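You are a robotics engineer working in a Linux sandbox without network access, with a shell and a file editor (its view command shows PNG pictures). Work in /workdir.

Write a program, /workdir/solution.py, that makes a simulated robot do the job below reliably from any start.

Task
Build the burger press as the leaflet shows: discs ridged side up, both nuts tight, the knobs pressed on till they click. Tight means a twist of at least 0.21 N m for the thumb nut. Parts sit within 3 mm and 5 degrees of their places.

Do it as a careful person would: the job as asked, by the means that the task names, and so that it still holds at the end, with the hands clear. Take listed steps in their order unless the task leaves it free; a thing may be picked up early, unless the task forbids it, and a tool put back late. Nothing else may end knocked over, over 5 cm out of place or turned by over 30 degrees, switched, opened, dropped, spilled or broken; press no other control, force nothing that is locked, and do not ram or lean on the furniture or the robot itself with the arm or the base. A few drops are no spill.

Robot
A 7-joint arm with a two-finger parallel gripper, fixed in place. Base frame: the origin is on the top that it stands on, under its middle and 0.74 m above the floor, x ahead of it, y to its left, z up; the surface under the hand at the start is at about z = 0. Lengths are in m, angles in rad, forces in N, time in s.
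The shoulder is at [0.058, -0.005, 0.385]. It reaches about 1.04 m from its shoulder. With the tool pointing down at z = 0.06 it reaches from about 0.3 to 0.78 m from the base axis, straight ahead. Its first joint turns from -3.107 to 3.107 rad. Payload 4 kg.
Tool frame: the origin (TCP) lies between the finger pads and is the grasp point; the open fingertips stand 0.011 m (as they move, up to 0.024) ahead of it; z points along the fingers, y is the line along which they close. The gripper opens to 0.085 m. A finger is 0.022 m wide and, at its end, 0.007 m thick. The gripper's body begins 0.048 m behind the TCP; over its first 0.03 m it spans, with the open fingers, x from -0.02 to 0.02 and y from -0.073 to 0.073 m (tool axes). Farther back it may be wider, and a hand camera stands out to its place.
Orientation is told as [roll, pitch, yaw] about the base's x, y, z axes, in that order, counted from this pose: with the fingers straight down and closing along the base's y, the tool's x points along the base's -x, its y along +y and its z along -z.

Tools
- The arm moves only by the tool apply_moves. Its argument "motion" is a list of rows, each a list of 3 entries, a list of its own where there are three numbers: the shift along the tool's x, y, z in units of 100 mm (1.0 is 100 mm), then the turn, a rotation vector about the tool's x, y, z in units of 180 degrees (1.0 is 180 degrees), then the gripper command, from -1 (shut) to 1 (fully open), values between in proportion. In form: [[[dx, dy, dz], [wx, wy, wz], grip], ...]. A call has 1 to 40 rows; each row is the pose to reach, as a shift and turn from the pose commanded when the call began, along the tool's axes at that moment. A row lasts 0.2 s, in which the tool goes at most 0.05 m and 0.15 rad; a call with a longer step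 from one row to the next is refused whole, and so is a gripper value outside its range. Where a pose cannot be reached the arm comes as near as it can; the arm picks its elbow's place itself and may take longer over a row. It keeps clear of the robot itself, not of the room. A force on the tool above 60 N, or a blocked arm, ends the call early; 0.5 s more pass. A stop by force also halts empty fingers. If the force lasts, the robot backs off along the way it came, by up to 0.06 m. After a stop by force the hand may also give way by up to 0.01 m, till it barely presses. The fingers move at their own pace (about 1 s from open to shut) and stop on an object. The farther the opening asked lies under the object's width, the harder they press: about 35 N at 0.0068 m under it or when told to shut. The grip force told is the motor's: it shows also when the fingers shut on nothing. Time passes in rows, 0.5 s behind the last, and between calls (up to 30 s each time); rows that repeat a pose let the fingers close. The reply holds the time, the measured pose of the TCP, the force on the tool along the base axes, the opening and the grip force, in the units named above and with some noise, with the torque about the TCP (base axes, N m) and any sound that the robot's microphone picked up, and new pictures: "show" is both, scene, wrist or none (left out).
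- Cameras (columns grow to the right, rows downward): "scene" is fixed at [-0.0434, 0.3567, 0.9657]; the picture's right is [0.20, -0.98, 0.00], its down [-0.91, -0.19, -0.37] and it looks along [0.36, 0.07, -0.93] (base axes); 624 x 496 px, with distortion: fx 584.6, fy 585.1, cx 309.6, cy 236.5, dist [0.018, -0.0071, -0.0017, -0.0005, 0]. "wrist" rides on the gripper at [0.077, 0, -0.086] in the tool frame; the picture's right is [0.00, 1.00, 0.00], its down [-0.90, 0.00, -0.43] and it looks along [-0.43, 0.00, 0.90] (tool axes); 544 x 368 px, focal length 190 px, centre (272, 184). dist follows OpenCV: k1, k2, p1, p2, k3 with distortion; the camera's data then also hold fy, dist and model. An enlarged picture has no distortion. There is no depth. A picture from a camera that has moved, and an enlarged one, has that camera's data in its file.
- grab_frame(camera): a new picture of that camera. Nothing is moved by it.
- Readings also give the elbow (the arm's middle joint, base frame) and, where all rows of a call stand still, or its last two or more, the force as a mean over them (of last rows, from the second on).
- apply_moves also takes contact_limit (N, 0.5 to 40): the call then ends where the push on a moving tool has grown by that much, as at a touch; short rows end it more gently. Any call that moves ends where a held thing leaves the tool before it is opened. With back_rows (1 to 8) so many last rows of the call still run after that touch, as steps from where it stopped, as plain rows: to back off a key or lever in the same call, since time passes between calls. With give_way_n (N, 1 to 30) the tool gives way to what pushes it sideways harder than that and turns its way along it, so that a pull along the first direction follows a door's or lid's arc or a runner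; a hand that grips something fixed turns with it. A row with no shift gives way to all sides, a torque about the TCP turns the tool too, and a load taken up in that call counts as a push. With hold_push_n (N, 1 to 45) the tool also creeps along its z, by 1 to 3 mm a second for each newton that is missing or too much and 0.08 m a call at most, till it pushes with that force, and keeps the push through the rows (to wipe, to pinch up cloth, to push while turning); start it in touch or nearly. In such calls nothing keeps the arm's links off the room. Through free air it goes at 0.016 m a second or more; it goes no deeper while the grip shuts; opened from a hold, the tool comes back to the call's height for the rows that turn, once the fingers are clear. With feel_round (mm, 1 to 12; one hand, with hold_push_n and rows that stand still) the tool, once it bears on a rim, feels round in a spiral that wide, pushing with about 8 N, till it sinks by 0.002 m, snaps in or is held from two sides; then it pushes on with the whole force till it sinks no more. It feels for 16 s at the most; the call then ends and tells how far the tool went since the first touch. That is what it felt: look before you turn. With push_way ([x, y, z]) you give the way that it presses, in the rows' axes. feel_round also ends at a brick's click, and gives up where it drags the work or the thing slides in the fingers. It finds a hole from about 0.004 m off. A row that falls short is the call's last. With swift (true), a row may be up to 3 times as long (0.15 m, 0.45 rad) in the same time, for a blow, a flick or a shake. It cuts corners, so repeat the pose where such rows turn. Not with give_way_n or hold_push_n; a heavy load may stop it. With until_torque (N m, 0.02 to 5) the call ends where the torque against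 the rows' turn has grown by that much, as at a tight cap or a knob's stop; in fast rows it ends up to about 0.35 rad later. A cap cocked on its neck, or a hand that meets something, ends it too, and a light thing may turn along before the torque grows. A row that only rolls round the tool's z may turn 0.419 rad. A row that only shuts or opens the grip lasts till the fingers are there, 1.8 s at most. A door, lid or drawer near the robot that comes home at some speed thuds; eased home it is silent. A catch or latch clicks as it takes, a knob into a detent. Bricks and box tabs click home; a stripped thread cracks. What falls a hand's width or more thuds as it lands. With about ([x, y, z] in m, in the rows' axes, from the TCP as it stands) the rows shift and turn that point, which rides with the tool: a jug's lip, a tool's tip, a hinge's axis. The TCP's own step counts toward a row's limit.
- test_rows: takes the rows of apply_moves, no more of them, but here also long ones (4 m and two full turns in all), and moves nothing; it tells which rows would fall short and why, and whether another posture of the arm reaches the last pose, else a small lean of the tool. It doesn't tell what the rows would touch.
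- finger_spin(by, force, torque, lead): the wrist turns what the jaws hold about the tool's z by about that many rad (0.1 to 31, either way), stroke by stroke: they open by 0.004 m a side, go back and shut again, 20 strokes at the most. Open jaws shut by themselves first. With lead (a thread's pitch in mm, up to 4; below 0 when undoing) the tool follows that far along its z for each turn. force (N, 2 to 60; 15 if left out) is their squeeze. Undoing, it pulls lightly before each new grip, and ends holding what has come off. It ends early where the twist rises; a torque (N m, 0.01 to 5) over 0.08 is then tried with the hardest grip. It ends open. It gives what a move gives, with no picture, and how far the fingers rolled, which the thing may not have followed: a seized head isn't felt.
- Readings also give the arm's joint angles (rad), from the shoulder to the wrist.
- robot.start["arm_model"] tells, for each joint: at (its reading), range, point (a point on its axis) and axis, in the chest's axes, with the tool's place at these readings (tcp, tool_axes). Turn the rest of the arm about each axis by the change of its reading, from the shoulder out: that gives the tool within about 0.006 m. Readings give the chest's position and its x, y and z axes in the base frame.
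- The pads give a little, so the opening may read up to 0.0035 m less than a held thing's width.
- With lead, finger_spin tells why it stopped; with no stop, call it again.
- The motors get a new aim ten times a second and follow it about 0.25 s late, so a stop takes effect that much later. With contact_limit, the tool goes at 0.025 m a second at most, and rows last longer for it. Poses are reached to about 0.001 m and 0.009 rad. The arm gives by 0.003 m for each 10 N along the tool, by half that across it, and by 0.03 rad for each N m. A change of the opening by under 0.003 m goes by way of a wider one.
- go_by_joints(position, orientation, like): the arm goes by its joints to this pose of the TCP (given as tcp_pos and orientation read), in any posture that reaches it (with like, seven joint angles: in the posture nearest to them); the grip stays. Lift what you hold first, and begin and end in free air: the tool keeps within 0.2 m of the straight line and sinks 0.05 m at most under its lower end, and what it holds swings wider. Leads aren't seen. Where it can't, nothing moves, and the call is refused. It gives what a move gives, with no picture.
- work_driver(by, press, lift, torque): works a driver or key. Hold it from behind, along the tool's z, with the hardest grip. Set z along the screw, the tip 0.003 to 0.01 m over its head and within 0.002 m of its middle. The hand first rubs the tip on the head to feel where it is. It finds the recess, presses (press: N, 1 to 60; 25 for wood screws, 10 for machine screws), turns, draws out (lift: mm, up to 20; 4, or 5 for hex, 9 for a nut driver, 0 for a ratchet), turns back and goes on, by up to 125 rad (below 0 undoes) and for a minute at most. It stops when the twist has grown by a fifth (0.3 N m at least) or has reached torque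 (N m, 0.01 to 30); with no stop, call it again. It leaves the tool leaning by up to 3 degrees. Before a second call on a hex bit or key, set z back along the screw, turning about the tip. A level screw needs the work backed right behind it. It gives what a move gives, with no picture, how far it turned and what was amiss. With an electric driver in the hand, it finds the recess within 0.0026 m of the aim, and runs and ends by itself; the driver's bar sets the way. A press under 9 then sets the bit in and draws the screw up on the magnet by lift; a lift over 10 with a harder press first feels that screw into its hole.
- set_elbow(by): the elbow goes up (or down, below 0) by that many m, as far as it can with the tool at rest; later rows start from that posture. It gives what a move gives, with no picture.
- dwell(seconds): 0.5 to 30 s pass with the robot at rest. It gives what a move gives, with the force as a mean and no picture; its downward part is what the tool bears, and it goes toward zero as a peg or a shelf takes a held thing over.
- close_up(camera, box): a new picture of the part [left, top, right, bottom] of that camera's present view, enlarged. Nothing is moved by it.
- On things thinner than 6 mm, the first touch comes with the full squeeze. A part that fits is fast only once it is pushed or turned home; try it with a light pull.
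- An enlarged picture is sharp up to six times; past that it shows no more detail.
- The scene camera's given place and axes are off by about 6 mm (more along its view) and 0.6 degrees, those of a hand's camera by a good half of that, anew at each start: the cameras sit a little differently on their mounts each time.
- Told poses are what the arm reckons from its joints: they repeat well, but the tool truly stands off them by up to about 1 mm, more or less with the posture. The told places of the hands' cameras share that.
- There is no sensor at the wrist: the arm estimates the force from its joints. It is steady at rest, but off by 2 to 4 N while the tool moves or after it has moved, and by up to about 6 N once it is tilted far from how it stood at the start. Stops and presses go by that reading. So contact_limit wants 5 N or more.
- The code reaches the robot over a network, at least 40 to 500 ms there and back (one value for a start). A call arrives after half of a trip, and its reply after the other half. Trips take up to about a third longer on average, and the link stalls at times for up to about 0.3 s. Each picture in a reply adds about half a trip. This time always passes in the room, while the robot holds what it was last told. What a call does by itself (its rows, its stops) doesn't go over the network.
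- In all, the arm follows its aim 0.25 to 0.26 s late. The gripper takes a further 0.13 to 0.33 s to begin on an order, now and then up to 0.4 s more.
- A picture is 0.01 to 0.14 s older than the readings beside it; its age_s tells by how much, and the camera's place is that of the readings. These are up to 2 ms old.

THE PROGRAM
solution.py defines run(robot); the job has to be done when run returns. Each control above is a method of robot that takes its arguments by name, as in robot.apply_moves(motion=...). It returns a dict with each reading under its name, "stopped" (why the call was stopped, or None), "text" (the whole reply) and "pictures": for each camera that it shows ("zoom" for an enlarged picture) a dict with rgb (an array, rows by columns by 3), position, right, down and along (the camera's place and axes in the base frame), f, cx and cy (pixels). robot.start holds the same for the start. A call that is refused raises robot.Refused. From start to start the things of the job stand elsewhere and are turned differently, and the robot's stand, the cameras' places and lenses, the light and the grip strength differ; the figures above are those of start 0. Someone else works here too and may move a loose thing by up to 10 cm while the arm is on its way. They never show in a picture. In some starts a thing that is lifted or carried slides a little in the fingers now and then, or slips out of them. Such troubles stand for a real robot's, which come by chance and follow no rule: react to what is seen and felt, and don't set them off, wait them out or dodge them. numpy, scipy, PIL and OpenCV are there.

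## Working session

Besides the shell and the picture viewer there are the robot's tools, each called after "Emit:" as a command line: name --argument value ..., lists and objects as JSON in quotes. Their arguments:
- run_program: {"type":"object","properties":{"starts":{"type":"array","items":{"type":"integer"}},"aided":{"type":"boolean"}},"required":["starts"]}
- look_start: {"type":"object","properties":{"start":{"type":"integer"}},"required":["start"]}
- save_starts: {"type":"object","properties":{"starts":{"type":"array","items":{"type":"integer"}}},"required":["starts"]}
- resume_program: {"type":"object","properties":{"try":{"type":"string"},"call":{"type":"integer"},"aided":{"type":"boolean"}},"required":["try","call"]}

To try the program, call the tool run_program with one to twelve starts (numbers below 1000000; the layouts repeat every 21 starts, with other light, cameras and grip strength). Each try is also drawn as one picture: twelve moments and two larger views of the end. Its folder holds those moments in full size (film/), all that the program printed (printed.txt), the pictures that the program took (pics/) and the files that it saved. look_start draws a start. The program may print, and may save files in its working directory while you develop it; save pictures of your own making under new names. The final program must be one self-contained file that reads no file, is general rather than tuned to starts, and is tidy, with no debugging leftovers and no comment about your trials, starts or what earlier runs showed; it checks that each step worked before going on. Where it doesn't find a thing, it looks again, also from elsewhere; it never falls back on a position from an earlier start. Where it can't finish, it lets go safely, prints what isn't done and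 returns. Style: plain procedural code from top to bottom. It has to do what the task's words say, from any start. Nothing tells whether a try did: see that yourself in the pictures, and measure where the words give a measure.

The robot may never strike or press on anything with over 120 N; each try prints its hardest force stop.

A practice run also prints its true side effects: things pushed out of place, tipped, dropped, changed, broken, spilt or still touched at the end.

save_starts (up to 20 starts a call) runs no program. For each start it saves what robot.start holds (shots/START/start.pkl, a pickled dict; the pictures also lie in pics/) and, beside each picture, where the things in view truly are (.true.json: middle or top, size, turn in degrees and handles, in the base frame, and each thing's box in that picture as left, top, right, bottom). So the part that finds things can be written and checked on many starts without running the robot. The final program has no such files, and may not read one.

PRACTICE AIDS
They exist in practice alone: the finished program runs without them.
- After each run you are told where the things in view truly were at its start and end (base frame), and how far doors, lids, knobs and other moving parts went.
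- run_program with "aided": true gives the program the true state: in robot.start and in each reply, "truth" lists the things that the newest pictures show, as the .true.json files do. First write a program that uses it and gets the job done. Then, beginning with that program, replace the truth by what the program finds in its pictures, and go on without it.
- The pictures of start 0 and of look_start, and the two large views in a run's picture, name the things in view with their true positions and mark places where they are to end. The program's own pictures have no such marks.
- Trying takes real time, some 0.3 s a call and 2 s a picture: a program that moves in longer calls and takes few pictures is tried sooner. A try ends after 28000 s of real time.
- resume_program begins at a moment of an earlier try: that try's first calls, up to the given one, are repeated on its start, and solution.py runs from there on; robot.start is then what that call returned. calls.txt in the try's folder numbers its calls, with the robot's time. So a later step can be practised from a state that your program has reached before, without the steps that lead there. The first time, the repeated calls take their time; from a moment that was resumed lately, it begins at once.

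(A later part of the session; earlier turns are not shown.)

Emit:
run_program --starts '[3,8]' --aided true

```text
start 3: the program ran to its end; ended at 75 s after 120 calls; force stops 0; side effects: none; picture: runs/010_start3/film.png
truly, at the start (base frame, m): press base middle [0.284, 0.22, 0.051], turned -94.0 degrees; ridged disc middle [0.215, 0.538, 0.014], turned -98.0 degrees; mould ring middle [0.304, 0.526, 0.026], turned -98.0 degrees; press punch middle [0.423, 0.501, 0.058], turned 113.0 degrees; spacer sleeve middle [0.402, 0.273, 0.024], turned -107.0 degrees; ridged disc middle [0.135, 0.269, 0.006], turned 94.0 degrees; mould ring middle [0.177, 0.345, 0.018], turned -175.0 degrees; press punch middle [0.387, 0.341, 0.053], turned -90.0 degrees; spacer sleeve middle [0.164, 0.117, 0.024], turned -71.0 degrees; press bridge middle [0.389, -0.182, 0.021], turned -102.0 degrees; thumb nut middle [0.205, -0.268, 0.009], turned 54.0 degrees; punch knob middle [0.132, -0.069, 0.015], turned -24.0 degrees; thumb nut middle [0.179, -0.232, 0.014], turned -167.0 degrees; punch knob middle [0.405, 0.193, 0.015], turned -85.0 degrees; press leaflet middle [0.557, 0.23, 0.133], turned -90.0 degrees; pump stand middle [0.572, 0.525, 0.05], turned -90.0 degrees
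truly, at the end (base frame, m): press base middle [0.284, 0.22, 0.051], turned -94.0 degrees; ridged disc middle [0.215, 0.538, 0.014], turned -98.0 degrees; mould ring middle [0.304, 0.526, 0.026], turned -98.0 degrees; press punch middle [0.423, 0.501, 0.058], turned 113.0 degrees; spacer sleeve middle [0.402, 0.273, 0.024], turned -107.0 degrees; ridged disc middle [0.135, 0.269, 0.006], turned 94.0 degrees; mould ring middle [0.177, 0.345, 0.018], turned -175.0 degrees; press punch middle [0.387, 0.341, 0.053], turned -90.0 degrees; spacer sleeve middle [0.164, 0.117, 0.024], turned -71.0 degrees; press bridge middle [0.389, -0.182, 0.021], turned -102.0 degrees; thumb nut middle [0.205, -0.268, 0.009], turned 54.0 degrees; punch knob middle [0.132, -0.069, 0.015], turned -24.0 degrees; thumb nut middle [0.179, -0.232, 0.014], turned -167.0 degrees; punch knob middle [0.405, 0.193, 0.015], turned -85.0 degrees; mould board middle [0.298, 0.48, 0.004], turned -98.0 degrees; press leaflet middle [0.557, 0.23, 0.133], turned -90.0 degrees

start 8: the program ran to its end; ended at 102 s after 120 calls; force stops 0; side effects: none; picture: runs/010_start8/film.png
truly, at the start (base frame, m): press base middle [0.539, 0.182, 0.051], turned -135.0 degrees; ridged disc middle [0.727, 0.427, 0.014], turned -135.0 degrees; mould ring middle [0.908, 0.334, 0.024], turned 36.0 degrees; press punch middle [0.648, 0.324, 0.058], turned -22.0 degrees; spacer sleeve middle [0.395, -0.103, 0.032], turned 66.0 degrees; ridged disc middle [0.507, 0.299, 0.006], turned 159.0 degrees; mould ring middle [0.403, 0.242, 0.018], turned 124.0 degrees; press punch middle [0.742, 0.218, 0.058], turned 51.0 degrees; spacer sleeve middle [0.351, 0.061, 0.032], turned 162.0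 degrees; press bridge middle [0.268, -0.171, 0.011], turned -47.0 degrees; thumb nut middle [0.464, 0.025, 0.017], turned -50.0 degrees; punch knob middle [0.272, 0.029, 0.023], turned 158.0 degrees; thumb nut middle [0.444, -0.161, 0.017], turned 29.0 degrees; punch knob middle [0.323, -0.024, 0.023], turned 121.0 degrees; press parts board middle [0.366, -0.057, 0.009], turned -128.0 degrees; press leaflet middle [0.768, -0.019, 0.133], turned -135.0 degrees
truly, at the end (base frame, m): press base middle [0.539, 0.182, 0.051], turned -135.0 degrees; ridged disc middle [0.727, 0.427, 0.014], turned -135.0 degrees; mould ring middle [0.908, 0.334, 0.024], turned 36.0 degrees; press punch middle [0.648, 0.324, 0.058], turned -22.0 degrees; spacer sleeve middle [0.395, -0.103, 0.032], turned 66.0 degrees; ridged disc middle [0.507, 0.299, 0.006], turned 159.0 degrees; mould ring middle [0.403, 0.242, 0.018], turned 124.0 degrees; press punch middle [0.742, 0.218, 0.058], turned 51.0 degrees; spacer sleeve middle [0.351, 0.061, 0.032], turned 162.0 degrees; press bridge middle [0.268, -0.171, 0.011], turned -47.0 degrees; thumb nut middle [0.464, 0.025, 0.017], turned -50.0 degrees; punch knob middle [0.272, 0.029, 0.023], turned 158.0 degrees; thumb nut middle [0.444, -0.161, 0.017], turned 29.0 degrees; punch knob middle [0.323, -0.024, 0.023], turned 121.0 degrees; press parts board middle [0.366, -0.057, 0.009], turned -128.0 degrees
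```

```bash
cd /workdir; for s in 3 8; do grep -v '] apply' runs/010_start$s/log.txt | cut -c1-220; grep -c apply runs/010_start$s/log.txt;  grep -e stopped -e short runs/010_start$s/log.txt | grep apply | cut -c1-400; done
```

```text
overview True
overview True
overview True
overview True
see nut [ 0.179 -0.232  0.014] True 0.038194093999999845
see nut [ 0.179 -0.232  0.014] True 0.034589017999999916
see nut [ 0.205 -0.268  0.009] True 0.032045098999999855
see nut [ 0.205 -0.268  0.009] True 0.03586007599999985
see knob [ 0.132 -0.069  0.015] True 0.03219163600000008
see knob [ 0.132 -0.069  0.015] True 0.032140217000000026
see bridge [ 0.389 -0.182  0.021] True 0.0346967170000001
see bridge [ 0.389 -0.182  0.021] True 0.032964359000000165
see knob [0.405 0.193 0.015] True 0.03363190700000018
see knob [0.405 0.193 0.015] True 0.034907057000000075
see sleeve [0.402 0.273 0.024] True 0.03427770800000007
see sleeve [0.402 0.273 0.024] True 0.03405917799999991
see base [0.284 0.22  0.051] True 0.036502626000000093
see base [0.284 0.22  0.051] True 0.03386706699999986
see base [0.284 0.22  0.051] True 0.03460099700000008
see punch [0.387 0.341 0.053] True 0.03281976699999989
see punch [0.387 0.341 0.053] True 0.034140447000000185
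see sleeve [0.164 0.117 0.024] True 0.03206295899999989
see sleeve [0.164 0.117 0.024] True 0.034771187999999675
see punch [0.423 0.501 0.058] True 0.03857829399999968
see punch [0.423 0.501 0.058] True 0.03763608499999993
see ring [0.304 0.526 0.026] True 0.03410043699999976
see ring [0.304 0.526 0.026] True 0.0377149870000002
see ring [0.177 0.345 0.018] True 0.03548280600000009
see ring [0.177 0.345 0.018] True 0.034864166999999835
see disc [0.215 0.538 0.014] True 0.03437812600000001
see disc [0.215 0.538 0.014] True 0.03611706700000017
see disc [0.135 0.269 0.006] True 0.03839299499999971
see disc [0.135 0.269 0.006] True 0.03435861600000001
34
overview True
overview True
overview True
overview True
see ring [0.403 0.242 0.018] True 0.038784664999999885
see ring [0.403 0.242 0.018] True 0.04225883400000008
see disc [0.507 0.299 0.006] True 0.03325576699999999
see disc [0.507 0.299 0.006] True 0.03608896699999997
see disc [0.727 0.427 0.014] True 0.0330572979999999
see disc [0.727 0.427 0.014] True 0.041398605000000144
see punch [0.648 0.324 0.058] True 0.03471794799999994
see punch [0.648 0.324 0.058] True 0.03417828899999997
see ring [0.908 0.334 0.024] True 0.03522908700000005
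see ring [0.908 0.334 0.024] True 0.03034186899999991
see base [0.539 0.182 0.051] True 0.036599665999999864
see base [0.539 0.182 0.051] True 0.04061105399999998
see base [0.539 0.182 0.051] True 0.03857668600000008
see punch [0.742 0.218 0.058] True 0.03670052600000018
see punch [0.742 0.218 0.058] True 0.03585270600000001
see sleeve [0.351 0.061 0.032] True 0.03844015299999981
see sleeve [0.351 0.061 0.032] True 0.03583352599999978
see knob [0.272 0.029 0.023] True 0.031283209000000145
see knob [0.272 0.029 0.023] True 0.03517271599999994
see nut [0.464 0.025 0.017] True 0.03478239599999977
see nut [0.464 0.025 0.017] True 0.03642981700000014
see knob [ 0.323 -0.024  0.023] True 0.03422793600000018
see knob [ 0.323 -0.024  0.023] True 0.037088266000000036
see sleeve [ 0.395 -0.103  0.032] True 0.032979947999999926
see sleeve [ 0.395 -0.103  0.032] True 0.036317845000000126
see nut [ 0.444 -0.161  0.017] True 0.03597151600000004
see nut [ 0.444 -0.161  0.017] True 0.037076826000000285
see bridge [ 0.268 -0.171  0.011] True 0.035856816999999985
see bridge [ 0.268 -0.171  0.011] True 0.03993001499999993
34
```

```bash
cd /workdir && ls && wc -l src/* x/*.py && cat src/p1_shapes.py
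```

```text
mont.py
pics
runs
shots
solution.py
src
start0
survey.py
survey.txt
v
x
   96 src/p1_shapes.py
  199 src/p2_fit.py
  330 src/p3_motion.py
   29 x/dbg.py
   39 x/e1.py
   42 x/e2.py
   19 x/e3.py
   19 x/e4.py
   28 x/e5.py
   14 x/io0.py
   14 x/kin0.py
   40 x/lib0.py
   42 x/t_cal.py
   34 x/t_cal2.py
  945 total
"""Builds the burger press: discs, rings, punches, sleeves, bridge, thumb nuts, knobs."""
import cv2
import numpy as np
from scipy.optimize import least_squares
from scipy.spatial.transform import Rotation

MM = 0.001
EX, EY, EZ = np.eye(3)

# ---------------------------------------------------------------------------
# The parts. A profile is a list of (radius, height) in mm, turned about z.
# ---------------------------------------------------------------------------
PROFILES = {
    "disc": [(0, 5), (8.5, 5), (8.5, 0), (26.5, 0), (26.5, 9), (24.5, 11), (0, 11)],
    "ring": [(27.5, 0), (29.5, 0), (29.5, 36), (27.5, 36), (27.5, 0)],
    "punch": [(0, 0), (25, 0), (26.5, 1.5), (26.5, 8), (6, 8), (6, 87), (4, 89), (4, 99), (3, 100), (0, 100)],
    "sleeve": [(5.5, 2), (7, 0), (11, 0), (11, 48), (7, 48), (5.5, 46), (5.5, 2)],
    "nut": [(4, 1), (5, 0), (9, 0), (9, 5), (14, 5), (14, 18), (5, 18), (4, 17), (4, 1)],
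    "knob": [(0, 10), (4.3, 10), (4.3, 0), (10, 0), (10, 14), (17, 14), (17, 24), (12, 30), (0, 30)],
    "post": [(5, 20), (5, 77.5), (4, 79), (4, 100), (3, 102), (0, 102)],
    "boss": [(9, 20), (9, 23), (7, 25), (0, 25)],
}
PROFILES = {name: np.array(points) * MM for name, points in PROFILES.items()}
MOULD_X, POST_X, POST_TOP = 41 * MM, 100 * MM, 102 * MM
BASE_BOX = np.array([240, 100, 20]) * MM
BRIDGE_BOX = np.array([232, 34, 12]) * MM
BRIDGE_HOLES = [(-POST_X, 5.5 * MM), (-MOULD_X, 6.5 * MM), (MOULD_X, 6.5 * MM), (POST_X, 5.5 * MM)]

# ---------------------------------------------------------------------------
# The robot
# ---------------------------------------------------------------------------
SHOULDER = np.array([0.06, 0.0, 0.385])
UPPER_ARM, FOREARM, HAND = 0.4208, 0.3144, 0.3095
PICTURE, FOCUS = np.array([544, 368]), 190.2
MOUNT = np.array([[0, -0.902585, -0.430511, 0.077], [1, 0, 0, 0], [0, -0.430511, 0.902585, -0.086], [0, 0, 0, 1]])
FULL_OPEN = 0.085

# What is known about the robot and the table; run() fills it.
state = {}


# ---------------------------------------------------------------------------
# Geometry. A pose is a 4 x 4 matrix.
# ---------------------------------------------------------------------------
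def norm(v):
    return np.linalg.norm(v, axis=-1)


def unit(v):
    return v / np.maximum(norm(v), 1e-12)[..., None]


def turn(vector):
    return Rotation.from_rotvec(vector).as_matrix()


def turn_vector(matrix):
    return Rotation.from_matrix(matrix[:3, :3]).as_rotvec()


def angle_between(a, b):
    return np.arctan2(norm(np.cross(a, b)), a @ b)


def swing(a, b):
    """The shortest turn from direction a to direction b."""
    axis = np.cross(a, b)
    return turn(unit(axis if norm(axis) > 1e-9 else EX) * angle_between(a, b))


def heading(angle):
    return np.array([np.cos(angle), np.sin(angle), 0.0])


def wrap(angle):
    return (angle + np.pi) % (2 * np.pi) - np.pi


def pose_of(position, axes=np.eye(3)):
    pose = np.eye(4)
    pose[:3, :3], pose[:3, 3] = axes, position
    return pose


def shifted(pose, shift):
    return pose_of(pose[:3, 3] + shift, pose[:3, :3])


def place(pose, points):
    return np.asarray(points) @ pose[:3, :3].T + pose[:3, 3]


def local(pose, points):
    return (np.asarray(points) - pose[:3, 3]) @ pose[:3, :3]
```

```bash
cd /workdir && cat src/p2_fit.py
```

```text
# ---------------------------------------------------------------------------
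# Fitting a part's edges to pictures
# ---------------------------------------------------------------------------
def make_view(picture):
    """A picture with its camera, and a pyramid of it for edge searches."""
    axes = Rotation.from_matrix(np.column_stack([picture[k] for k in ("right", "down", "along")])).as_matrix()
    rgb = np.ascontiguousarray(picture["rgb"], dtype=np.uint8)
    levels = [cv2.GaussianBlur(24 * np.sqrt(rgb.astype(np.float32) + 16), (0, 0), 0.7)]
    for _ in range(3):
        levels.append(cv2.pyrDown(levels[-1]))
    grain = [np.median(norm(level[2::3, ::3] - level[:-2:3, ::3])) / 2 for level in levels]
    return {"rgb": rgb, "levels": levels, "grain": grain, "told": pose_of(picture["position"], axes),
            "f": picture["f"], "centre": np.array([picture["cx"], picture["cy"]]) - 0.5, "opening": None}


def camera_of(view):
    return view["told"] @ state["camera_fix"]


def project(view, points):
    seen = local(camera_of(view), points)
    return view["centre"] + view["f"] * seen[..., :2] / np.maximum(seen[..., 2:], 1e-3)


def in_sight(view, points, margin=3):
    """Which points lie inside the picture and not behind the fingers."""
    pixels = project(view, points)
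    size = np.array(view["rgb"].shape[1::-1])
    good = np.all((pixels > margin) & (pixels < size - 1 - margin), axis=-1)
    if view["opening"] is None:
        return good
    mount = MOUNT @ state["camera_fix"]
    eye = mount[:3, 3]
    ray = place(mount, local(camera_of(view), points)) - eye
    ray[np.abs(ray) < 1e-9] = 1e-9
    half, tip = view["opening"] / 2 + MM, fingertip(view["opening"]) + MM
    for side in (-1, 1):
        for x, y, z in ((0.012, 0.012, tip), (0.02, 0.03, tip - 0.036)):
            a = (np.array([-x, side * half, -0.08]) - eye) / ray
            b = (np.array([x, side * (half + y), z]) - eye) / ray
            enter, leave = np.minimum(a, b).max(-1), np.maximum(a, b).min(-1)
            good &= ~((enter < leave) & (enter < 1) & (leave > 0))
    return good


def circle_edge(radius, height, spacing):
    count = int(np.clip(2 * np.pi * radius / spacing, 14, 70))
    angles = (np.arange(count) + 0.5) * 2 * np.pi / count
    c, s = np.cos(angles), np.sin(angles)
    return np.column_stack([radius * c, radius * s, np.full(count, height), -s, c, 0 * c])


def line_edge(a, b, spacing):
    count = max(1, int(norm(b - a) / spacing))
    points = a + np.outer((np.arange(count) + 0.5) / count, b - a)
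    return np.hstack([points, np.tile(unit(b - a), (count, 1))])


def hidden_by(profile, points, eye):
    """Which points the turned body hides from the eye."""
    ray = unit(eye - points)
    rise = np.where(np.abs(ray[:, 2:]) < 1e-3, 1e-3, ray[:, 2:])
    slope = (ray[:, :2] / rise)[:, None]
    (r, z), (dr, dz) = profile[:-1].T, np.diff(profile, axis=0).T
    start = points[:, None, :2] + slope * (z - points[:, 2:])[..., None]
    step = slope * dz[:, None]
    a = (step ** 2).sum(-1) - dr ** 2 + 1e-18
    b = (start * step).sum(-1) - r * dr
    root = b * b - a * ((start ** 2).sum(-1) - r ** 2)
    hidden = np.zeros(len(points), bool)
    for sign in (-1, 1):
        s = (sign * np.sqrt(np.abs(root)) - b) / a
        ahead = (z + s * dz - points[:, 2:]) / rise
        hidden |= ((root > 0) & (s > 0) & (s < 1) & (ahead > 0.5 * MM)).any(1)
    return hidden


def turned_edges(profile, eye, spacing):
    """Visible creases and outlines of a turned body, as rows of point and tangent."""
    edges = [circle_edge(r, z, spacing) for r, z in np.unique(profile, axis=0) if r > 0]
    bearing, distance = np.arctan2(eye[1], eye[0]), norm(eye[:2])
    for (r, low), (r_next, high) in zip(profile[:-1], profile[1:]):
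        if r == r_next and high - low > 3 * MM and distance > r + 0.15 * abs(eye[2]):
            for sign in (-1, 1):
                foot = r * heading(bearing + sign * np.arccos(r / distance))
                edges.append(line_edge(foot + low * EZ, foot + high * EZ, spacing * norm(eye) / distance))
    edges = np.vstack(edges)
    return edges[~hidden_by(profile, edges[:, :3], eye)]


def box_edges(size, eye, spacing):
    """Visible edges of a box that stands on the origin."""
    middle, axes, edges = EZ * size[2] / 2, np.diag(size / 2), []
    for i, j, k in ((0, 1, 2), (1, 2, 0), (2, 0, 1)):
        for a in (-1, 1):
            for b in (-1, 1):
                if a * (eye - middle)[j] > size[j] / 2 or b * (eye - middle)[k] > size[k] / 2:
                    centre = middle + a * axes[j] + b * axes[k]
                    edges.append(line_edge(centre - axes[i], centre + axes[i], spacing))
    return np.vstack(edges)


def model_edges(kind, eye):
    """The edges of a part that show from the eye, in the part's own axes."""
    if kind in PROFILES:
        return turned_edges(PROFILES[kind], eye, PROFILES[kind][:, 0].max() / 12 + 0.6 * MM)
    along = np.eye(6)[0]
    if kind == "bridge":
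        face = BRIDGE_BOX[2] * (eye[2] > 0)
        holes = [circle_edge(r, face, 1.6 * MM) + x * along for x, r in BRIDGE_HOLES]
        return np.vstack(holes + [box_edges(BRIDGE_BOX, eye, 5 * MM)])
    edges = [turned_edges(PROFILES["post"], eye - x * EX, 1.5 * MM) + x * along for x in (-POST_X, POST_X)]
    edges += [turned_edges(PROFILES["boss"], eye - x * EX, 1.5 * MM) + x * along for x in (-MOULD_X, MOULD_X)]
    return np.vstack(edges + [box_edges(BASE_BOX, eye, 7 * MM)])


def edge_matches(kind, pose, view, reach):
    """For each model point in sight, the picture's strongest edges across it within reach."""
    camera = camera_of(view)
    edges = model_edges(kind, local(pose, camera[:3, 3]))
    points, tangents = place(pose, edges[:, :3]), edges[:, 3:] @ pose[:3, :3].T
    good = in_sight(view, points)
    if good.sum() < max(12, 0.2 * len(good)):
        return None
    points, tangents = points[good], tangents[good]
    pixels = project(view, points)
    along = unit(project(view, points + 1e-4 * tangents) - pixels)
    across = along[:, ::-1] * [-1, 1]
    span = reach * view["f"] / np.median(local(camera, points)[:, 2])
    level = int(np.clip(np.ceil(np.log2(span / 10)), 0, 3))
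    half = int(np.clip(span / 2 ** level, 3, 16)) + 2
    steps = np.arange(-half, half + 1)
    grid = pixels[:, None] / 2 ** level + steps[:, None] * across[:, None]
    lines = [cv2.remap(view["levels"][level], (grid + k * along[:, None]).astype(np.float32), None,
                       cv2.INTER_LINEAR, borderMode=cv2.BORDER_REPLICATE) for k in (-1.2, 0, 1.2)]
    mean = sum(lines) / 3
    slope = norm(mean[:, 2:] - mean[:, :-2]) / 2
    left, top, right = slope[:, :-2], slope[:, 1:-1], slope[:, 2:]
    clean = np.maximum(top - norm(lines[2] - lines[0])[:, 2:-2] / 2, 0) * ((top > left) & (top >= right))
    floor = 1.0 + 1.2 * view["grain"][level]
    strength = clean ** 2 / (clean ** 2 + floor ** 2) * (0.75 + 0.25 * np.minimum(clean / 15, 1))
    offset = steps[2:-2] + np.clip(0.5 * (right - left) / np.maximum(2 * top - left - right, 1e-6), -0.5, 0.5)
    best = np.argsort(-strength, axis=1)[:, :4]
    pull = np.column_stack([((project(view, points + 1e-5 * axis) - pixels) * across).sum(1) for axis in np.eye(3)])
    return {"points": points, "pull": pull * 1e5 / 2 ** level, "share": good.mean(),
            "offset": np.take_along_axis(offset, best, 1), "strength": np.take_along_axis(strength, best, 1)}


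def edge_scores(kind, pose, views):
    """Per picture, the share of the model's edges that it bears out; nan where the part is out of sight."""
    scores = []
    for view in views:
        found = edge_matches(kind, pose, view, MM)
        if found is None:
            scores.append(np.nan)
            continue
        blur = max(0.8, 0.25 * MM * np.median(norm(found["pull"])))
        scores.append((found["strength"] * np.exp(-0.5 * (found["offset"] / blur) ** 2)).max(1).mean())
    return np.array(scores)


def freedom(shift, tilt, axes=np.eye(3)):
    """How far a fit may shift (m) and turn (rad) along the given axes."""
    basis = np.zeros((6, 6))
    basis[:3, :3], basis[3:, 3:] = axes * shift, axes * tilt
    return basis


def fit(kind, pose, views, basis, reach, tries=24):
    """Moves the pose within the freedom given till the model's edges lie on those of the pictures."""
    chance = np.random.default_rng(0)
    moved = np.zeros(6)
    for stage, reach in enumerate((reach, max(reach / 2.5, MM), MM, 0.7 * MM)):
        found = [m for m in (edge_matches(kind, pose, view, reach) for view in views) if m]
        if not found:
            break
        points, pull, offset, strength = (np.vstack([m[key] for m in found])
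                                          for key in ("points", "pull", "offset", "strength"))
        middle = points.mean(0)
        lever = np.hstack([pull, np.cross(points - middle, pull)]) @ basis
        squares = (lever[:, :, None] * lever[:, None]).reshape(-1, 36)
        guesses = chance.normal(size=(tries if stage < 2 else 1, 6)) * (0.7, 0.3, 0, 0)[stage]
        guesses[0] = 0
        for blur in (2.5, 2, 1.6, 1.3, 1, 0.8, 0.8) if stage < 2 else (1.2, 1, 0.8):
            miss = offset.T[:, None] - guesses @ lever.T
            weight = strength.T[:, None] / (1 + 0.25 * (miss / blur) ** 2) ** 3
            nearest = weight.argmax(0)[None]
            miss, weight = np.take_along_axis(miss, nearest, 0)[0], weight.max(0)
            stiff = 2 * blur ** 2
            left = (weight @ squares).reshape(-1, 6, 6) + stiff * np.eye(6)
            right = (weight * miss) @ lever - stiff * (guesses + moved)
            guesses = guesses + np.linalg.solve(left, right[..., None])[..., 0]
        best = guesses[np.argmax(weight.sum(1) - 0.5 * ((guesses + moved) ** 2).sum(1))]
        moved += best
        shift, spin = np.split(basis @ best, 2)
        pose = pose_of(middle + shift, turn(spin)) @ shifted(pose, -middle)
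    return pose
```

```bash
cd /workdir && cat src/p3_motion.py && cat x/dbg.py x/e5.py
```

```text
# ---------------------------------------------------------------------------
# Reach and free room
# ---------------------------------------------------------------------------
def fingertip(opening):
    """How far the fingertips stand ahead of the TCP."""
    link = 0.057
    return 0.024 - link + np.sqrt(link ** 2 - (opening / 2 - 0.0062) ** 2)


def hand_balls(opening):
    """The hand as balls (x, y, z, radius) in the tool's axes; the fingertips' corners come first."""
    tip, half = fingertip(opening), opening / 2
    balls = [(x, side * (half + y), tip - back, 0) for back in (0, 0.011, 0.022, 0.034)
             for side in (-1, 1) for x in (-0.011, 0, 0.011) for y in (0, 0.0075 + back / 4)]
    for side in (-1, 1):
        root, knuckle = np.array([half + 0.016, tip - 0.048]), np.array([0.04 + 0.52 * half, -0.07])
        for y, z in np.linspace(root, knuckle, 4):
            balls += [(x, side * y, z, 0.012) for x in (-0.008, 0.008)]
        balls += [(0, side * 0.045, -0.085, 0.018), (0.064, side * 0.03, -0.153, 0.018)]
        balls += [(-0.05, side * 0.012, z, 0.015) for z in (-0.096, -0.113)]
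    balls += [(0.08, 0, -0.099, 0.022), (0.064, 0, -0.153, 0.018), (0, 0, -0.09, 0.04), (0, 0, -0.12, 0.04)]
    balls += [(0, 0, z, 0.048) for z in (-0.16, -0.2, -0.24, -0.28)] + [(0, 0, -HAND, 0.065)]
    return np.array(balls)


def part_points(kind):
    """Points that span a part, in its own axes."""
    if kind == "bridge":
        return np.array([(x, y, z) for x in np.linspace(-0.5, 0.5, 17) for y in (-0.5, 0.5) for z in (0, 1)]) * BRIDGE_BOX
    return np.array([r * heading(a) + z * EZ for r, z in PROFILES[kind] for a in np.arange(12) * np.pi / 6])


def part_middle(kind, pose):
    return place(pose, EZ * part_points(kind)[:, 2].max() / 2)


def solids_of(kind, pose):
    """Solids round a part: (pose, three half sizes) is a box, (pose, radius and half height) a cylinder."""
    if kind in ("base", "bridge"):
        half = (BASE_BOX if kind == "base" else BRIDGE_BOX) / 2
        solids = [(EZ * half[2], half)]
        if kind == "base":
            solids += [([x, 0, POST_TOP / 2], [0.006, POST_TOP / 2]) for x in (-POST_X, POST_X)]
    else:
        radius, height = PROFILES[kind].max(0)
        solids = [(EZ * height / 2, [0.007 if kind == "punch" else radius, height / 2])]
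        if kind == "punch":
            solids.append((EZ * 0.004, [radius, 0.004]))
    return [(pose @ pose_of(middle), np.array(half)) for middle, half in solids]


def robot_solids():
    """The robot's own stand, column and mast."""
    return [(pose_of([0.012, 0.043, 0.103]), np.array([0.103, 0.178, 0.02])),
            (pose_of([0, 0, 0.05]), np.array([0.1, 0.05])),
            (pose_of([0.06, 0, 0.28]), np.array([0.055, 0.16])),
            (pose_of([-0.054, 0.19, 0.5]), np.array([0.045, 0.4]))]


def obstacles(without=()):
    """Everything known but the table top and the things named."""
    solids = robot_solids() + state["room"]
    for thing in state["things"]:
        if not any(thing is other for other in without):
            solids += solids_of(thing["kind"], thing["pose"])
    return solids


def distance_to(solids, points):
    """The distance of each point from the nearest solid; below zero inside one."""
    flat = points.reshape(-1, 3)
    nearest = np.full(len(flat), 1.0)
    for pose, half in solids:
        x, y, z = np.abs(local(pose, flat)).T
        over = np.array([x, y, z] if len(half) == 3 else [np.hypot(x, y), z]) - half[:, None]
        outside = np.sqrt((np.maximum(over, 0) ** 2).sum(0))
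        nearest = np.minimum(nearest, outside + np.minimum(over.max(0), 0))
    return nearest.reshape(points.shape[:-1])


def carried_balls():
    """The hand as it now is, with what it holds."""
    balls = hand_balls(state["opening"])
    if state["held"] is None:
        return balls
    points = place(state["held"]["pose"], part_points(state["held"]["kind"]))
    return np.vstack([balls, np.column_stack([points, np.zeros(len(points))])])


def spread(poses, balls):
    poses = np.asarray(poses)
    return balls[:, :3] @ poses[:, :3, :3].transpose(0, 2, 1) + poses[:, None, :3, 3]


def clearance(poses, balls, solids):
    return (distance_to(solids, spread(poses, balls)) - balls[:, 3]).min(1)


def lowest(poses, balls):
    return (spread(poses, balls)[..., 2] - balls[:, 3]).min(1)


def wrist_of(poses):
    """Where the wrist is, seen from the shoulder."""
    return poses[..., :3, 3] - HAND * poses[..., :3, 2] - SHOULDER


def in_reach(poses, slack=0.0):
    """Which poses the elbow and the wrist's bend allow."""
    poses = np.asarray(poses)
    wrist = wrist_of(poses)
    span, way = norm(wrist), unit(wrist)
    cosine = np.clip((span ** 2 + FOREARM ** 2 - UPPER_ARM ** 2) / (2 * span * FOREARM), -1, 1)[..., None]
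    forearm = cosine * way - np.sqrt(1 - cosine ** 2) * unit(EZ - way * way[..., 2:])
    bend = np.arccos(np.clip((forearm * poses[..., :3, 2]).sum(-1), -1, 1))
    return ((span > 0.265 - slack) & (span < 0.716 + slack) & (bend < 1.9 + 8 * slack)
            & (norm(wrist[..., :2]) > 0.16 - slack))


def bearing_and_twist(pose):
    """Which way the arm points, and how far the hand is turned from having its camera outward."""
    wrist = wrist_of(pose)
    x, z = pose[..., :3, 0], pose[..., :3, 2]
    level = x + z * (x[..., 2:] / (1 - z[..., 2:]))
    bearing = np.arctan2(wrist[..., 1], wrist[..., 0])
    return bearing, wrap(np.arctan2(level[..., 1], level[..., 0]) - bearing)


def hand_axes(yaw, pointing=-EZ):
    """Tool axes with the camera on the side of yaw and the fingers along pointing."""
    return swing(-EZ, pointing) @ np.column_stack([heading(yaw), heading(yaw - np.pi / 2), -EZ])


def leaning(bearing, angle):
    return np.sin(angle) * heading(bearing) - np.cos(angle) * EZ


def sweep(start, goal):
    """Poses from start to goal that keep the wrist within its reach and its turning range."""
    (bearing_a, twist_a), (bearing_b, twist_b) = bearing_and_twist(start), bearing_and_twist(goal)
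    wound = state["joints"][4] + state["joints"][6]
    if abs(twist_a) > 2.5:
        twist_a = wound + wrap(twist_a - wound)
    yaw_a, yaw_b = bearing_a + twist_a, bearing_b + twist_b
    count = int(max(norm(goal[:3, 3] - start[:3, 3]) / 0.025, abs(yaw_b - yaw_a) / 0.15,
                    angle_between(start[:3, 2], goal[:3, 2]) / 0.1)) + 2
    spans = norm(wrist_of(np.array([start, goal])))
    near, far = min(0.285, spans.min()), max(0.7, spans.max())
    poses = []
    for s in np.linspace(0, 1, count):
        blend = (1 - s) * start + s * goal
        pose = pose_of(blend[:3, 3], hand_axes(yaw_a + s * (yaw_b - yaw_a), unit(blend[:3, 2])))
        wrist = wrist_of(pose)
        out = norm(wrist[:2])
        limits = np.sqrt(np.maximum(np.array([near, far]) ** 2 - wrist[2] ** 2, 0.16 ** 2))
        poses.append(shifted(pose, unit(wrist * [1, 1, 0]) * (np.clip(out, *limits) - out)))
    return poses


def find_route(goal):
    """The lowest clear way to a pose, or None."""
    start, balls, solids = state["tool"], carried_balls(), obstacles()
    for rise in (None, 0, 0.03, 0.06, 0.1, 0.15, 0.2, 0.28):
        corners = [start, goal]
        if rise is not None:
            top = max(start[2, 3], goal[2, 3]) + rise
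            corners[1:1] = [shifted(pose, EZ * (top - pose[2, 3])) for pose in corners]
        poses = np.array([start] + [pose for a, b in zip(corners, corners[1:]) for pose in sweep(a, b)[1:]])
        if not in_reach(poses[2:], 0.012).all():
            continue
        room = np.minimum(clearance(poses, balls, solids), lowest(poses, balls) - 0.04)
        needed = np.minimum.reduce([room[end] - 0.003 + 0.2 * norm((poses - poses[end])[:, :2, 3]) for end in (0, -1)])
        if np.all(room >= np.minimum(needed, 0.025)):
            return list(poses[1:])
    return None


# ---------------------------------------------------------------------------
# Moving
# ---------------------------------------------------------------------------
def note(reply):
    """Keeps the readings of a reply."""
    axes = Rotation.from_euler("xyz", reply["orientation"]).as_matrix() @ np.diag([-1.0, 1.0, -1.0])
    state.update(tool=pose_of(reply["tcp_pos"], axes), opening=reply["width"], joints=reply["joint angles"],
                 force=np.array(reply.get("mean force") or reply["contact_force"]), reply=reply)
    return reply


def row_to(pose):
    step = np.linalg.inv(state["tool"]) @ pose
    return [(step[:3, 3] * 10).tolist(), (turn_vector(step) / np.pi).tolist(), state["grip"]]


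def paced(poses, stride):
    """The way through the poses, cut into rows that start and end gently."""
    poses = [state["tool"]] + list(poses)
    turns = [turn_vector(b[:3, :3] @ a[:3, :3].T) for a, b in zip(poses, poses[1:])]
    shifts = np.diff([pose[:3, 3] for pose in poses], axis=0)
    lengths = np.maximum(np.maximum(norm(shifts) / stride, norm(np.array(turns)) / 0.135), 1e-6)
    ends = np.cumsum(lengths)
    marks = [ends[-1]]
    if ends[-1] > 1:
        marks = list(np.linspace(0.45, ends[-1] - 0.35, int(ends[-1] - 0.8) + 2)) + marks
    rows = []
    for mark in marks:
        i = min(np.searchsorted(ends, mark), len(ends) - 1)
        s = 1 - (ends[i] - mark) / lengths[i]
        rows.append(pose_of(poses[i][:3, 3] + s * shifts[i], turn(s * turns[i]) @ poses[i][:3, :3]))
    return rows


def follow(poses, stride=0.045, **options):
    """Goes through the poses; tells whether the last was reached."""
    rows = paced(poses, stride)
    for first in range(0, len(rows), 40):
        batch = rows[first:first + 40]
        reply = note(state["robot"].apply_moves(motion=[row_to(pose) for pose in batch], **options))
        miss = np.linalg.inv(state["tool"]) @ batch[-1]
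        if reply["stopped"] or norm(miss[:3, 3]) > 0.006 or norm(turn_vector(miss)) > 0.04:
            return False
    return True


def shift_by(shift, stride=0.045, **options):
    return follow([shifted(state["tool"], shift)], stride, **options)


def arm_can_follow(poses):
    keep = np.unique(np.linspace(0, len(poses) - 1, min(len(poses), 38)).astype(int).tolist() + [max(len(poses) - 2, 0)])
    return "fall short" not in state["robot"].test_rows(motion=[row_to(poses[i]) for i in keep])["text"]


def travel(goal, then=()):
    """Goes to a pose by a clear way, provided that the arm could go on through the poses of then."""
    route = find_route(goal)
    return route is not None and arm_can_follow(route + list(then)) and follow(route)


def set_opening(opening):
    state["grip"] = float(np.clip(2 * opening / FULL_OPEN - 1, -1, 1))
    note(state["robot"].apply_moves(motion=[row_to(state["tool"])]))


# ---------------------------------------------------------------------------
# Taking pictures
# ---------------------------------------------------------------------------
def wrist_view(picture):
    """A view from the hand's camera, placed by the tool's readings."""
    view = make_view(picture)
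    state["tool"] = pose_of(state["tool"][:3, 3], view["told"][:3, :3] @ MOUNT[:3, :3].T)
    view.update(told=state["tool"] @ MOUNT, opening=state["opening"])
    return view


def close_up(corner, size):
    box = [int(v) for v in (*corner, *(corner + size))]
    return state["robot"].close_up(camera="wrist", box=box)["pictures"]["zoom"]


def snap(points, margin):
    """An enlarged picture that takes in the points, with a margin in metres."""
    seen = local(state["tool"] @ MOUNT @ state["camera_fix"], np.atleast_2d(points))
    scale = FOCUS / np.maximum(seen[:, 2:], 0.03)
    low, high = ((seen[:, :2] - margin) * scale).min(0), ((seen[:, :2] + margin) * scale).max(0)
    size = np.ceil(PICTURE * np.clip(((high - low) / PICTURE).max(), 1 / 6, 1))
    return wrist_view(close_up(np.clip(np.round((PICTURE + low + high - size) / 2), 0, PICTURE - size), size))


def wide_view():
    """All that the hand's camera sees past the fingers, joined from six enlarged pictures."""
    size = PICTURE // 3 + 2
    tiles = [close_up(np.array([left, top]), size) for top in (0, size[1] - 3)
             for left in (0, (PICTURE[0] - size[0]) // 2, PICTURE[0] - size[0])]
    first = tiles[0]
    whole = np.zeros((2 * PICTURE[1] - 16, 3 * PICTURE[0] - 20, 3), np.uint8)
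    for tile in tiles:
        k = first["f"] / tile["f"]
        move = np.array([[k, 0, first["cx"] - k * tile["cx"]], [0, k, first["cy"] - k * tile["cy"]]])
        cv2.warpAffine(np.ascontiguousarray(tile["rgb"], dtype=np.uint8), move, whole.shape[1::-1], whole,
                       cv2.INTER_LINEAR, cv2.BORDER_TRANSPARENT)
    return wrist_view(dict(first, rgb=whole))


def go_to_see(point, distance, earlier=(), without=()):
    """Takes the camera to a clear view of the point, from another side than the earlier views."""
    bearing = np.arctan2(point[1] - SHOULDER[1], point[0] - SHOULDER[0])
    sides = [(-leaning(bearing + a, slant), k * distance, 2 * abs(slant - 0.5) + 2 * (k - 1))
             for a in np.arange(12) * np.pi / 6 for slant in (0.3, 0.5, 0.7, 0.9) for k in (1, 1.3, 1.7)]
    ways, distances, side_costs = (np.array(column) for column in zip(*sides))
    eyes = point + ways * distances[:, None]
    for view in earlier:
        apart = np.arccos(np.clip(ways @ unit(view["told"][:3, 3] - point), -1, 1))
        side_costs += 8 * np.maximum(0.7 - apart, 0)
    sight_lines = point + ways[:, None] * np.linspace(0.02, distance, 24)[:, None]
    side_costs += 120 * np.maximum(0.02 - distance_to(obstacles(without), sight_lines).min(1), 0)
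    poses, costs = [], []
    for lean in (-0.6, -0.3, 0, 0.3, 0.6, 0.9):
        for twist in (-1.6, -0.8, 0, 0.8, 1.6):
            axes = hand_axes(bearing + twist, leaning(bearing, lean))
            seen = -ways @ axes @ MOUNT[:3, :3]
            across, down = (seen[:, :2] / np.maximum(seen[:, 2:], 0.01)).T
            turning = norm(turn_vector(axes @ state["tool"][:3, :3].T))
            for i in np.flatnonzero((np.abs(across) < 0.7) & (down > -0.55) & (down < 0.02)):
                poses.append(pose_of(eyes[i] - axes @ MOUNT[:3, 3], axes))
                costs.append(side_costs[i] + 0.5 * turning + 0.3 * abs(twist) + 0.5 * abs(lean)
                             + 2 * norm(poses[-1][:3, 3] - state["tool"][:3, 3]))
    poses = np.array(poses)[np.argsort(costs)]
    poses = poses[in_reach(poses, -0.01)][:250]
    if len(poses):
        balls = carried_balls()
        poses = poses[(clearance(poses, balls, obstacles()) > 0.025) & (lowest(poses, balls) > 0.065)]
    return any(travel(pose) for pose in poses[:40:4])


def overview(bearing, lean, out=0.35, height=0.56):
    """A wide view from high above the table, or None if the arm cannot get there."""
    position = SHOULDER * [1, 1, 0] + out * heading(bearing) + height * EZ
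    if not travel(pose_of(position, hand_axes(bearing, leaning(bearing, lean)))):
        return None
    return wide_view()


def work_bearing():
    """The bearing of the spot that the scene camera looks at."""
    scene = state["robot"].start["pictures"]["scene"]
    eye, along = np.array(scene["position"]), np.array(scene["along"])
    spot = eye - along * eye[2] / along[2] - SHOULDER
    return np.arctan2(spot[1], spot[0])



import pickle, time
LOG=open('log.txt','w')
def log(*a):
    with np.printoptions(precision=4,suppress=True,linewidth=250): print(*a,file=LOG,flush=True)
class Spy:
    def __init__(s,r): s.r=r; s.start=r.start; s.Refused=r.Refused; s.n=0; s.truth={}; s.pics=0
    def __getattr__(s,name):
        def call(**kw):
            s.n+=1
            try: r=getattr(s.r,name)(**kw)
            except s.Refused as e: log(f'[{s.n}]',name,'REFUSED',e); raise
            o={k:v for k,v in kw.items() if k!='motion'}
            if 'truth' in r: s.last=r['truth']
            for t in r.get('truth',[]) if r['pictures'] else []: s.truth[(t['name'],tuple(t['centre']))]=t
            if 'tcp_pos' in r:
                extra=[l for l in r['text'].split('\n') if not l.startswith(('time_s','tcp_pos','orient','contact_f','wrist_t','width','grasp_f','joint','elbow','chest','mean force'))]
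                log(f'[{s.n}]',name[:6],len(kw.get('motion',[])),o or '',f"t={r['time_s']} p={r['tcp_pos']} o={r['orientation']} F={r['contact_force']} T={r['wrist_torque']} w={r['width']} g={r['grasp_force']} q={np.round(r['joint angles'],1).tolist()}".replace(', ',','),*extra)
            elif name=='test_rows':
                if 'every' not in r['text']: log(f'[{s.n}] test',r['text'][-200:])
            return r
        return call
VIEWS=[]
_wv=wrist_view
def wrist_view(p):
    v=_wv(p); v['id']=len(VIEWS); VIEWS.append(1)
    cv2.imwrite(f"w{v['id']:03d}.png",v['rgb'][:,:,::-1])
    pickle.dump(dict({k:x for k,x in v.items() if k not in('rgb','levels')},fix=state['camera_fix'],call=state['robot'].n,truth=state['robot'].__dict__.get('last')),open(f"w{v['id']:03d}.pkl",'wb'))
    return v
NAMES={'ridged disc':'disc','mould ring':'ring','press punch':'punch','spacer sleeve':'sleeve','thumb nut':'nut','punch knob':'knob','press bridge':'bridge','press base':'base'}
def run(robot):
    robot=Spy(robot)
    state.update(robot=robot,camera_fix=np.eye(4),room=[],things=[],held=None,grip=1.0)
    note(robot.start)
    shift_by(EZ*(0.4-state['tool'][2,3]))
    b=work_bearing(); sgn=np.sign(bearing_and_twist(state['tool'])[0]-b)
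    wide=[]
    for da,lean in ((0.75,0.3),(0.25,0.1),(-0.25,0.1),(-0.75,0.3)):
        v=overview(b+sgn*da,lean); log('overview',v is not None)
        if v: wide.append(v['id'])
    T=list(robot.truth.values())
    for t in T:
        c=np.array(t['centre']); R=turn(EZ*np.radians(t['yaw']))
        if t['name'] in NAMES: state['things'].append(dict(kind=NAMES[t['name']],pose=pose_of(c-EZ*t['size'][2]/2,R),t=t))
        if t['name']=='pump stand': state['room'].append((pose_of(c+R[:,1]*0.03,R),np.array([.05,.07,.05])))
        if t['name']=='press leaflet':
            state['room'].append((pose_of(c,R@turn(EX*0.96))@pose_of([0,0,-.1]),np.array([.21,.165,.1])))
            state['room'].append((pose_of(c+R[:,1]*0.63,R),np.array([3,.5,3])))
    out=[]
    for th in sorted(state['things'],key=lambda t:sgn*np.arctan2(t['pose'][1,3],t['pose'][0,3]-.06)):
        c=np.array(th['t']['centre']); big=th['kind'] in('base','bridge'); vs=[]
        for i in range(3 if th['kind']=='base' else 2):
            t0=time.process_time()
            ok=go_to_see(c,0.28 if big else 0.23,vs,[th]); log('see',th['kind'],c,ok,time.process_time()-t0)
            if ok: vs.append(snap(place(th['pose'],part_points('bridge')*([1,3,8] if th['kind']=='base' else 1)),0.02) if big else snap(c,0.06))
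        out.append((th['kind'],th['t'],[v['id'] for v in vs]))
    pickle.dump((wide,T,out),open('log.pkl','wb'))
```

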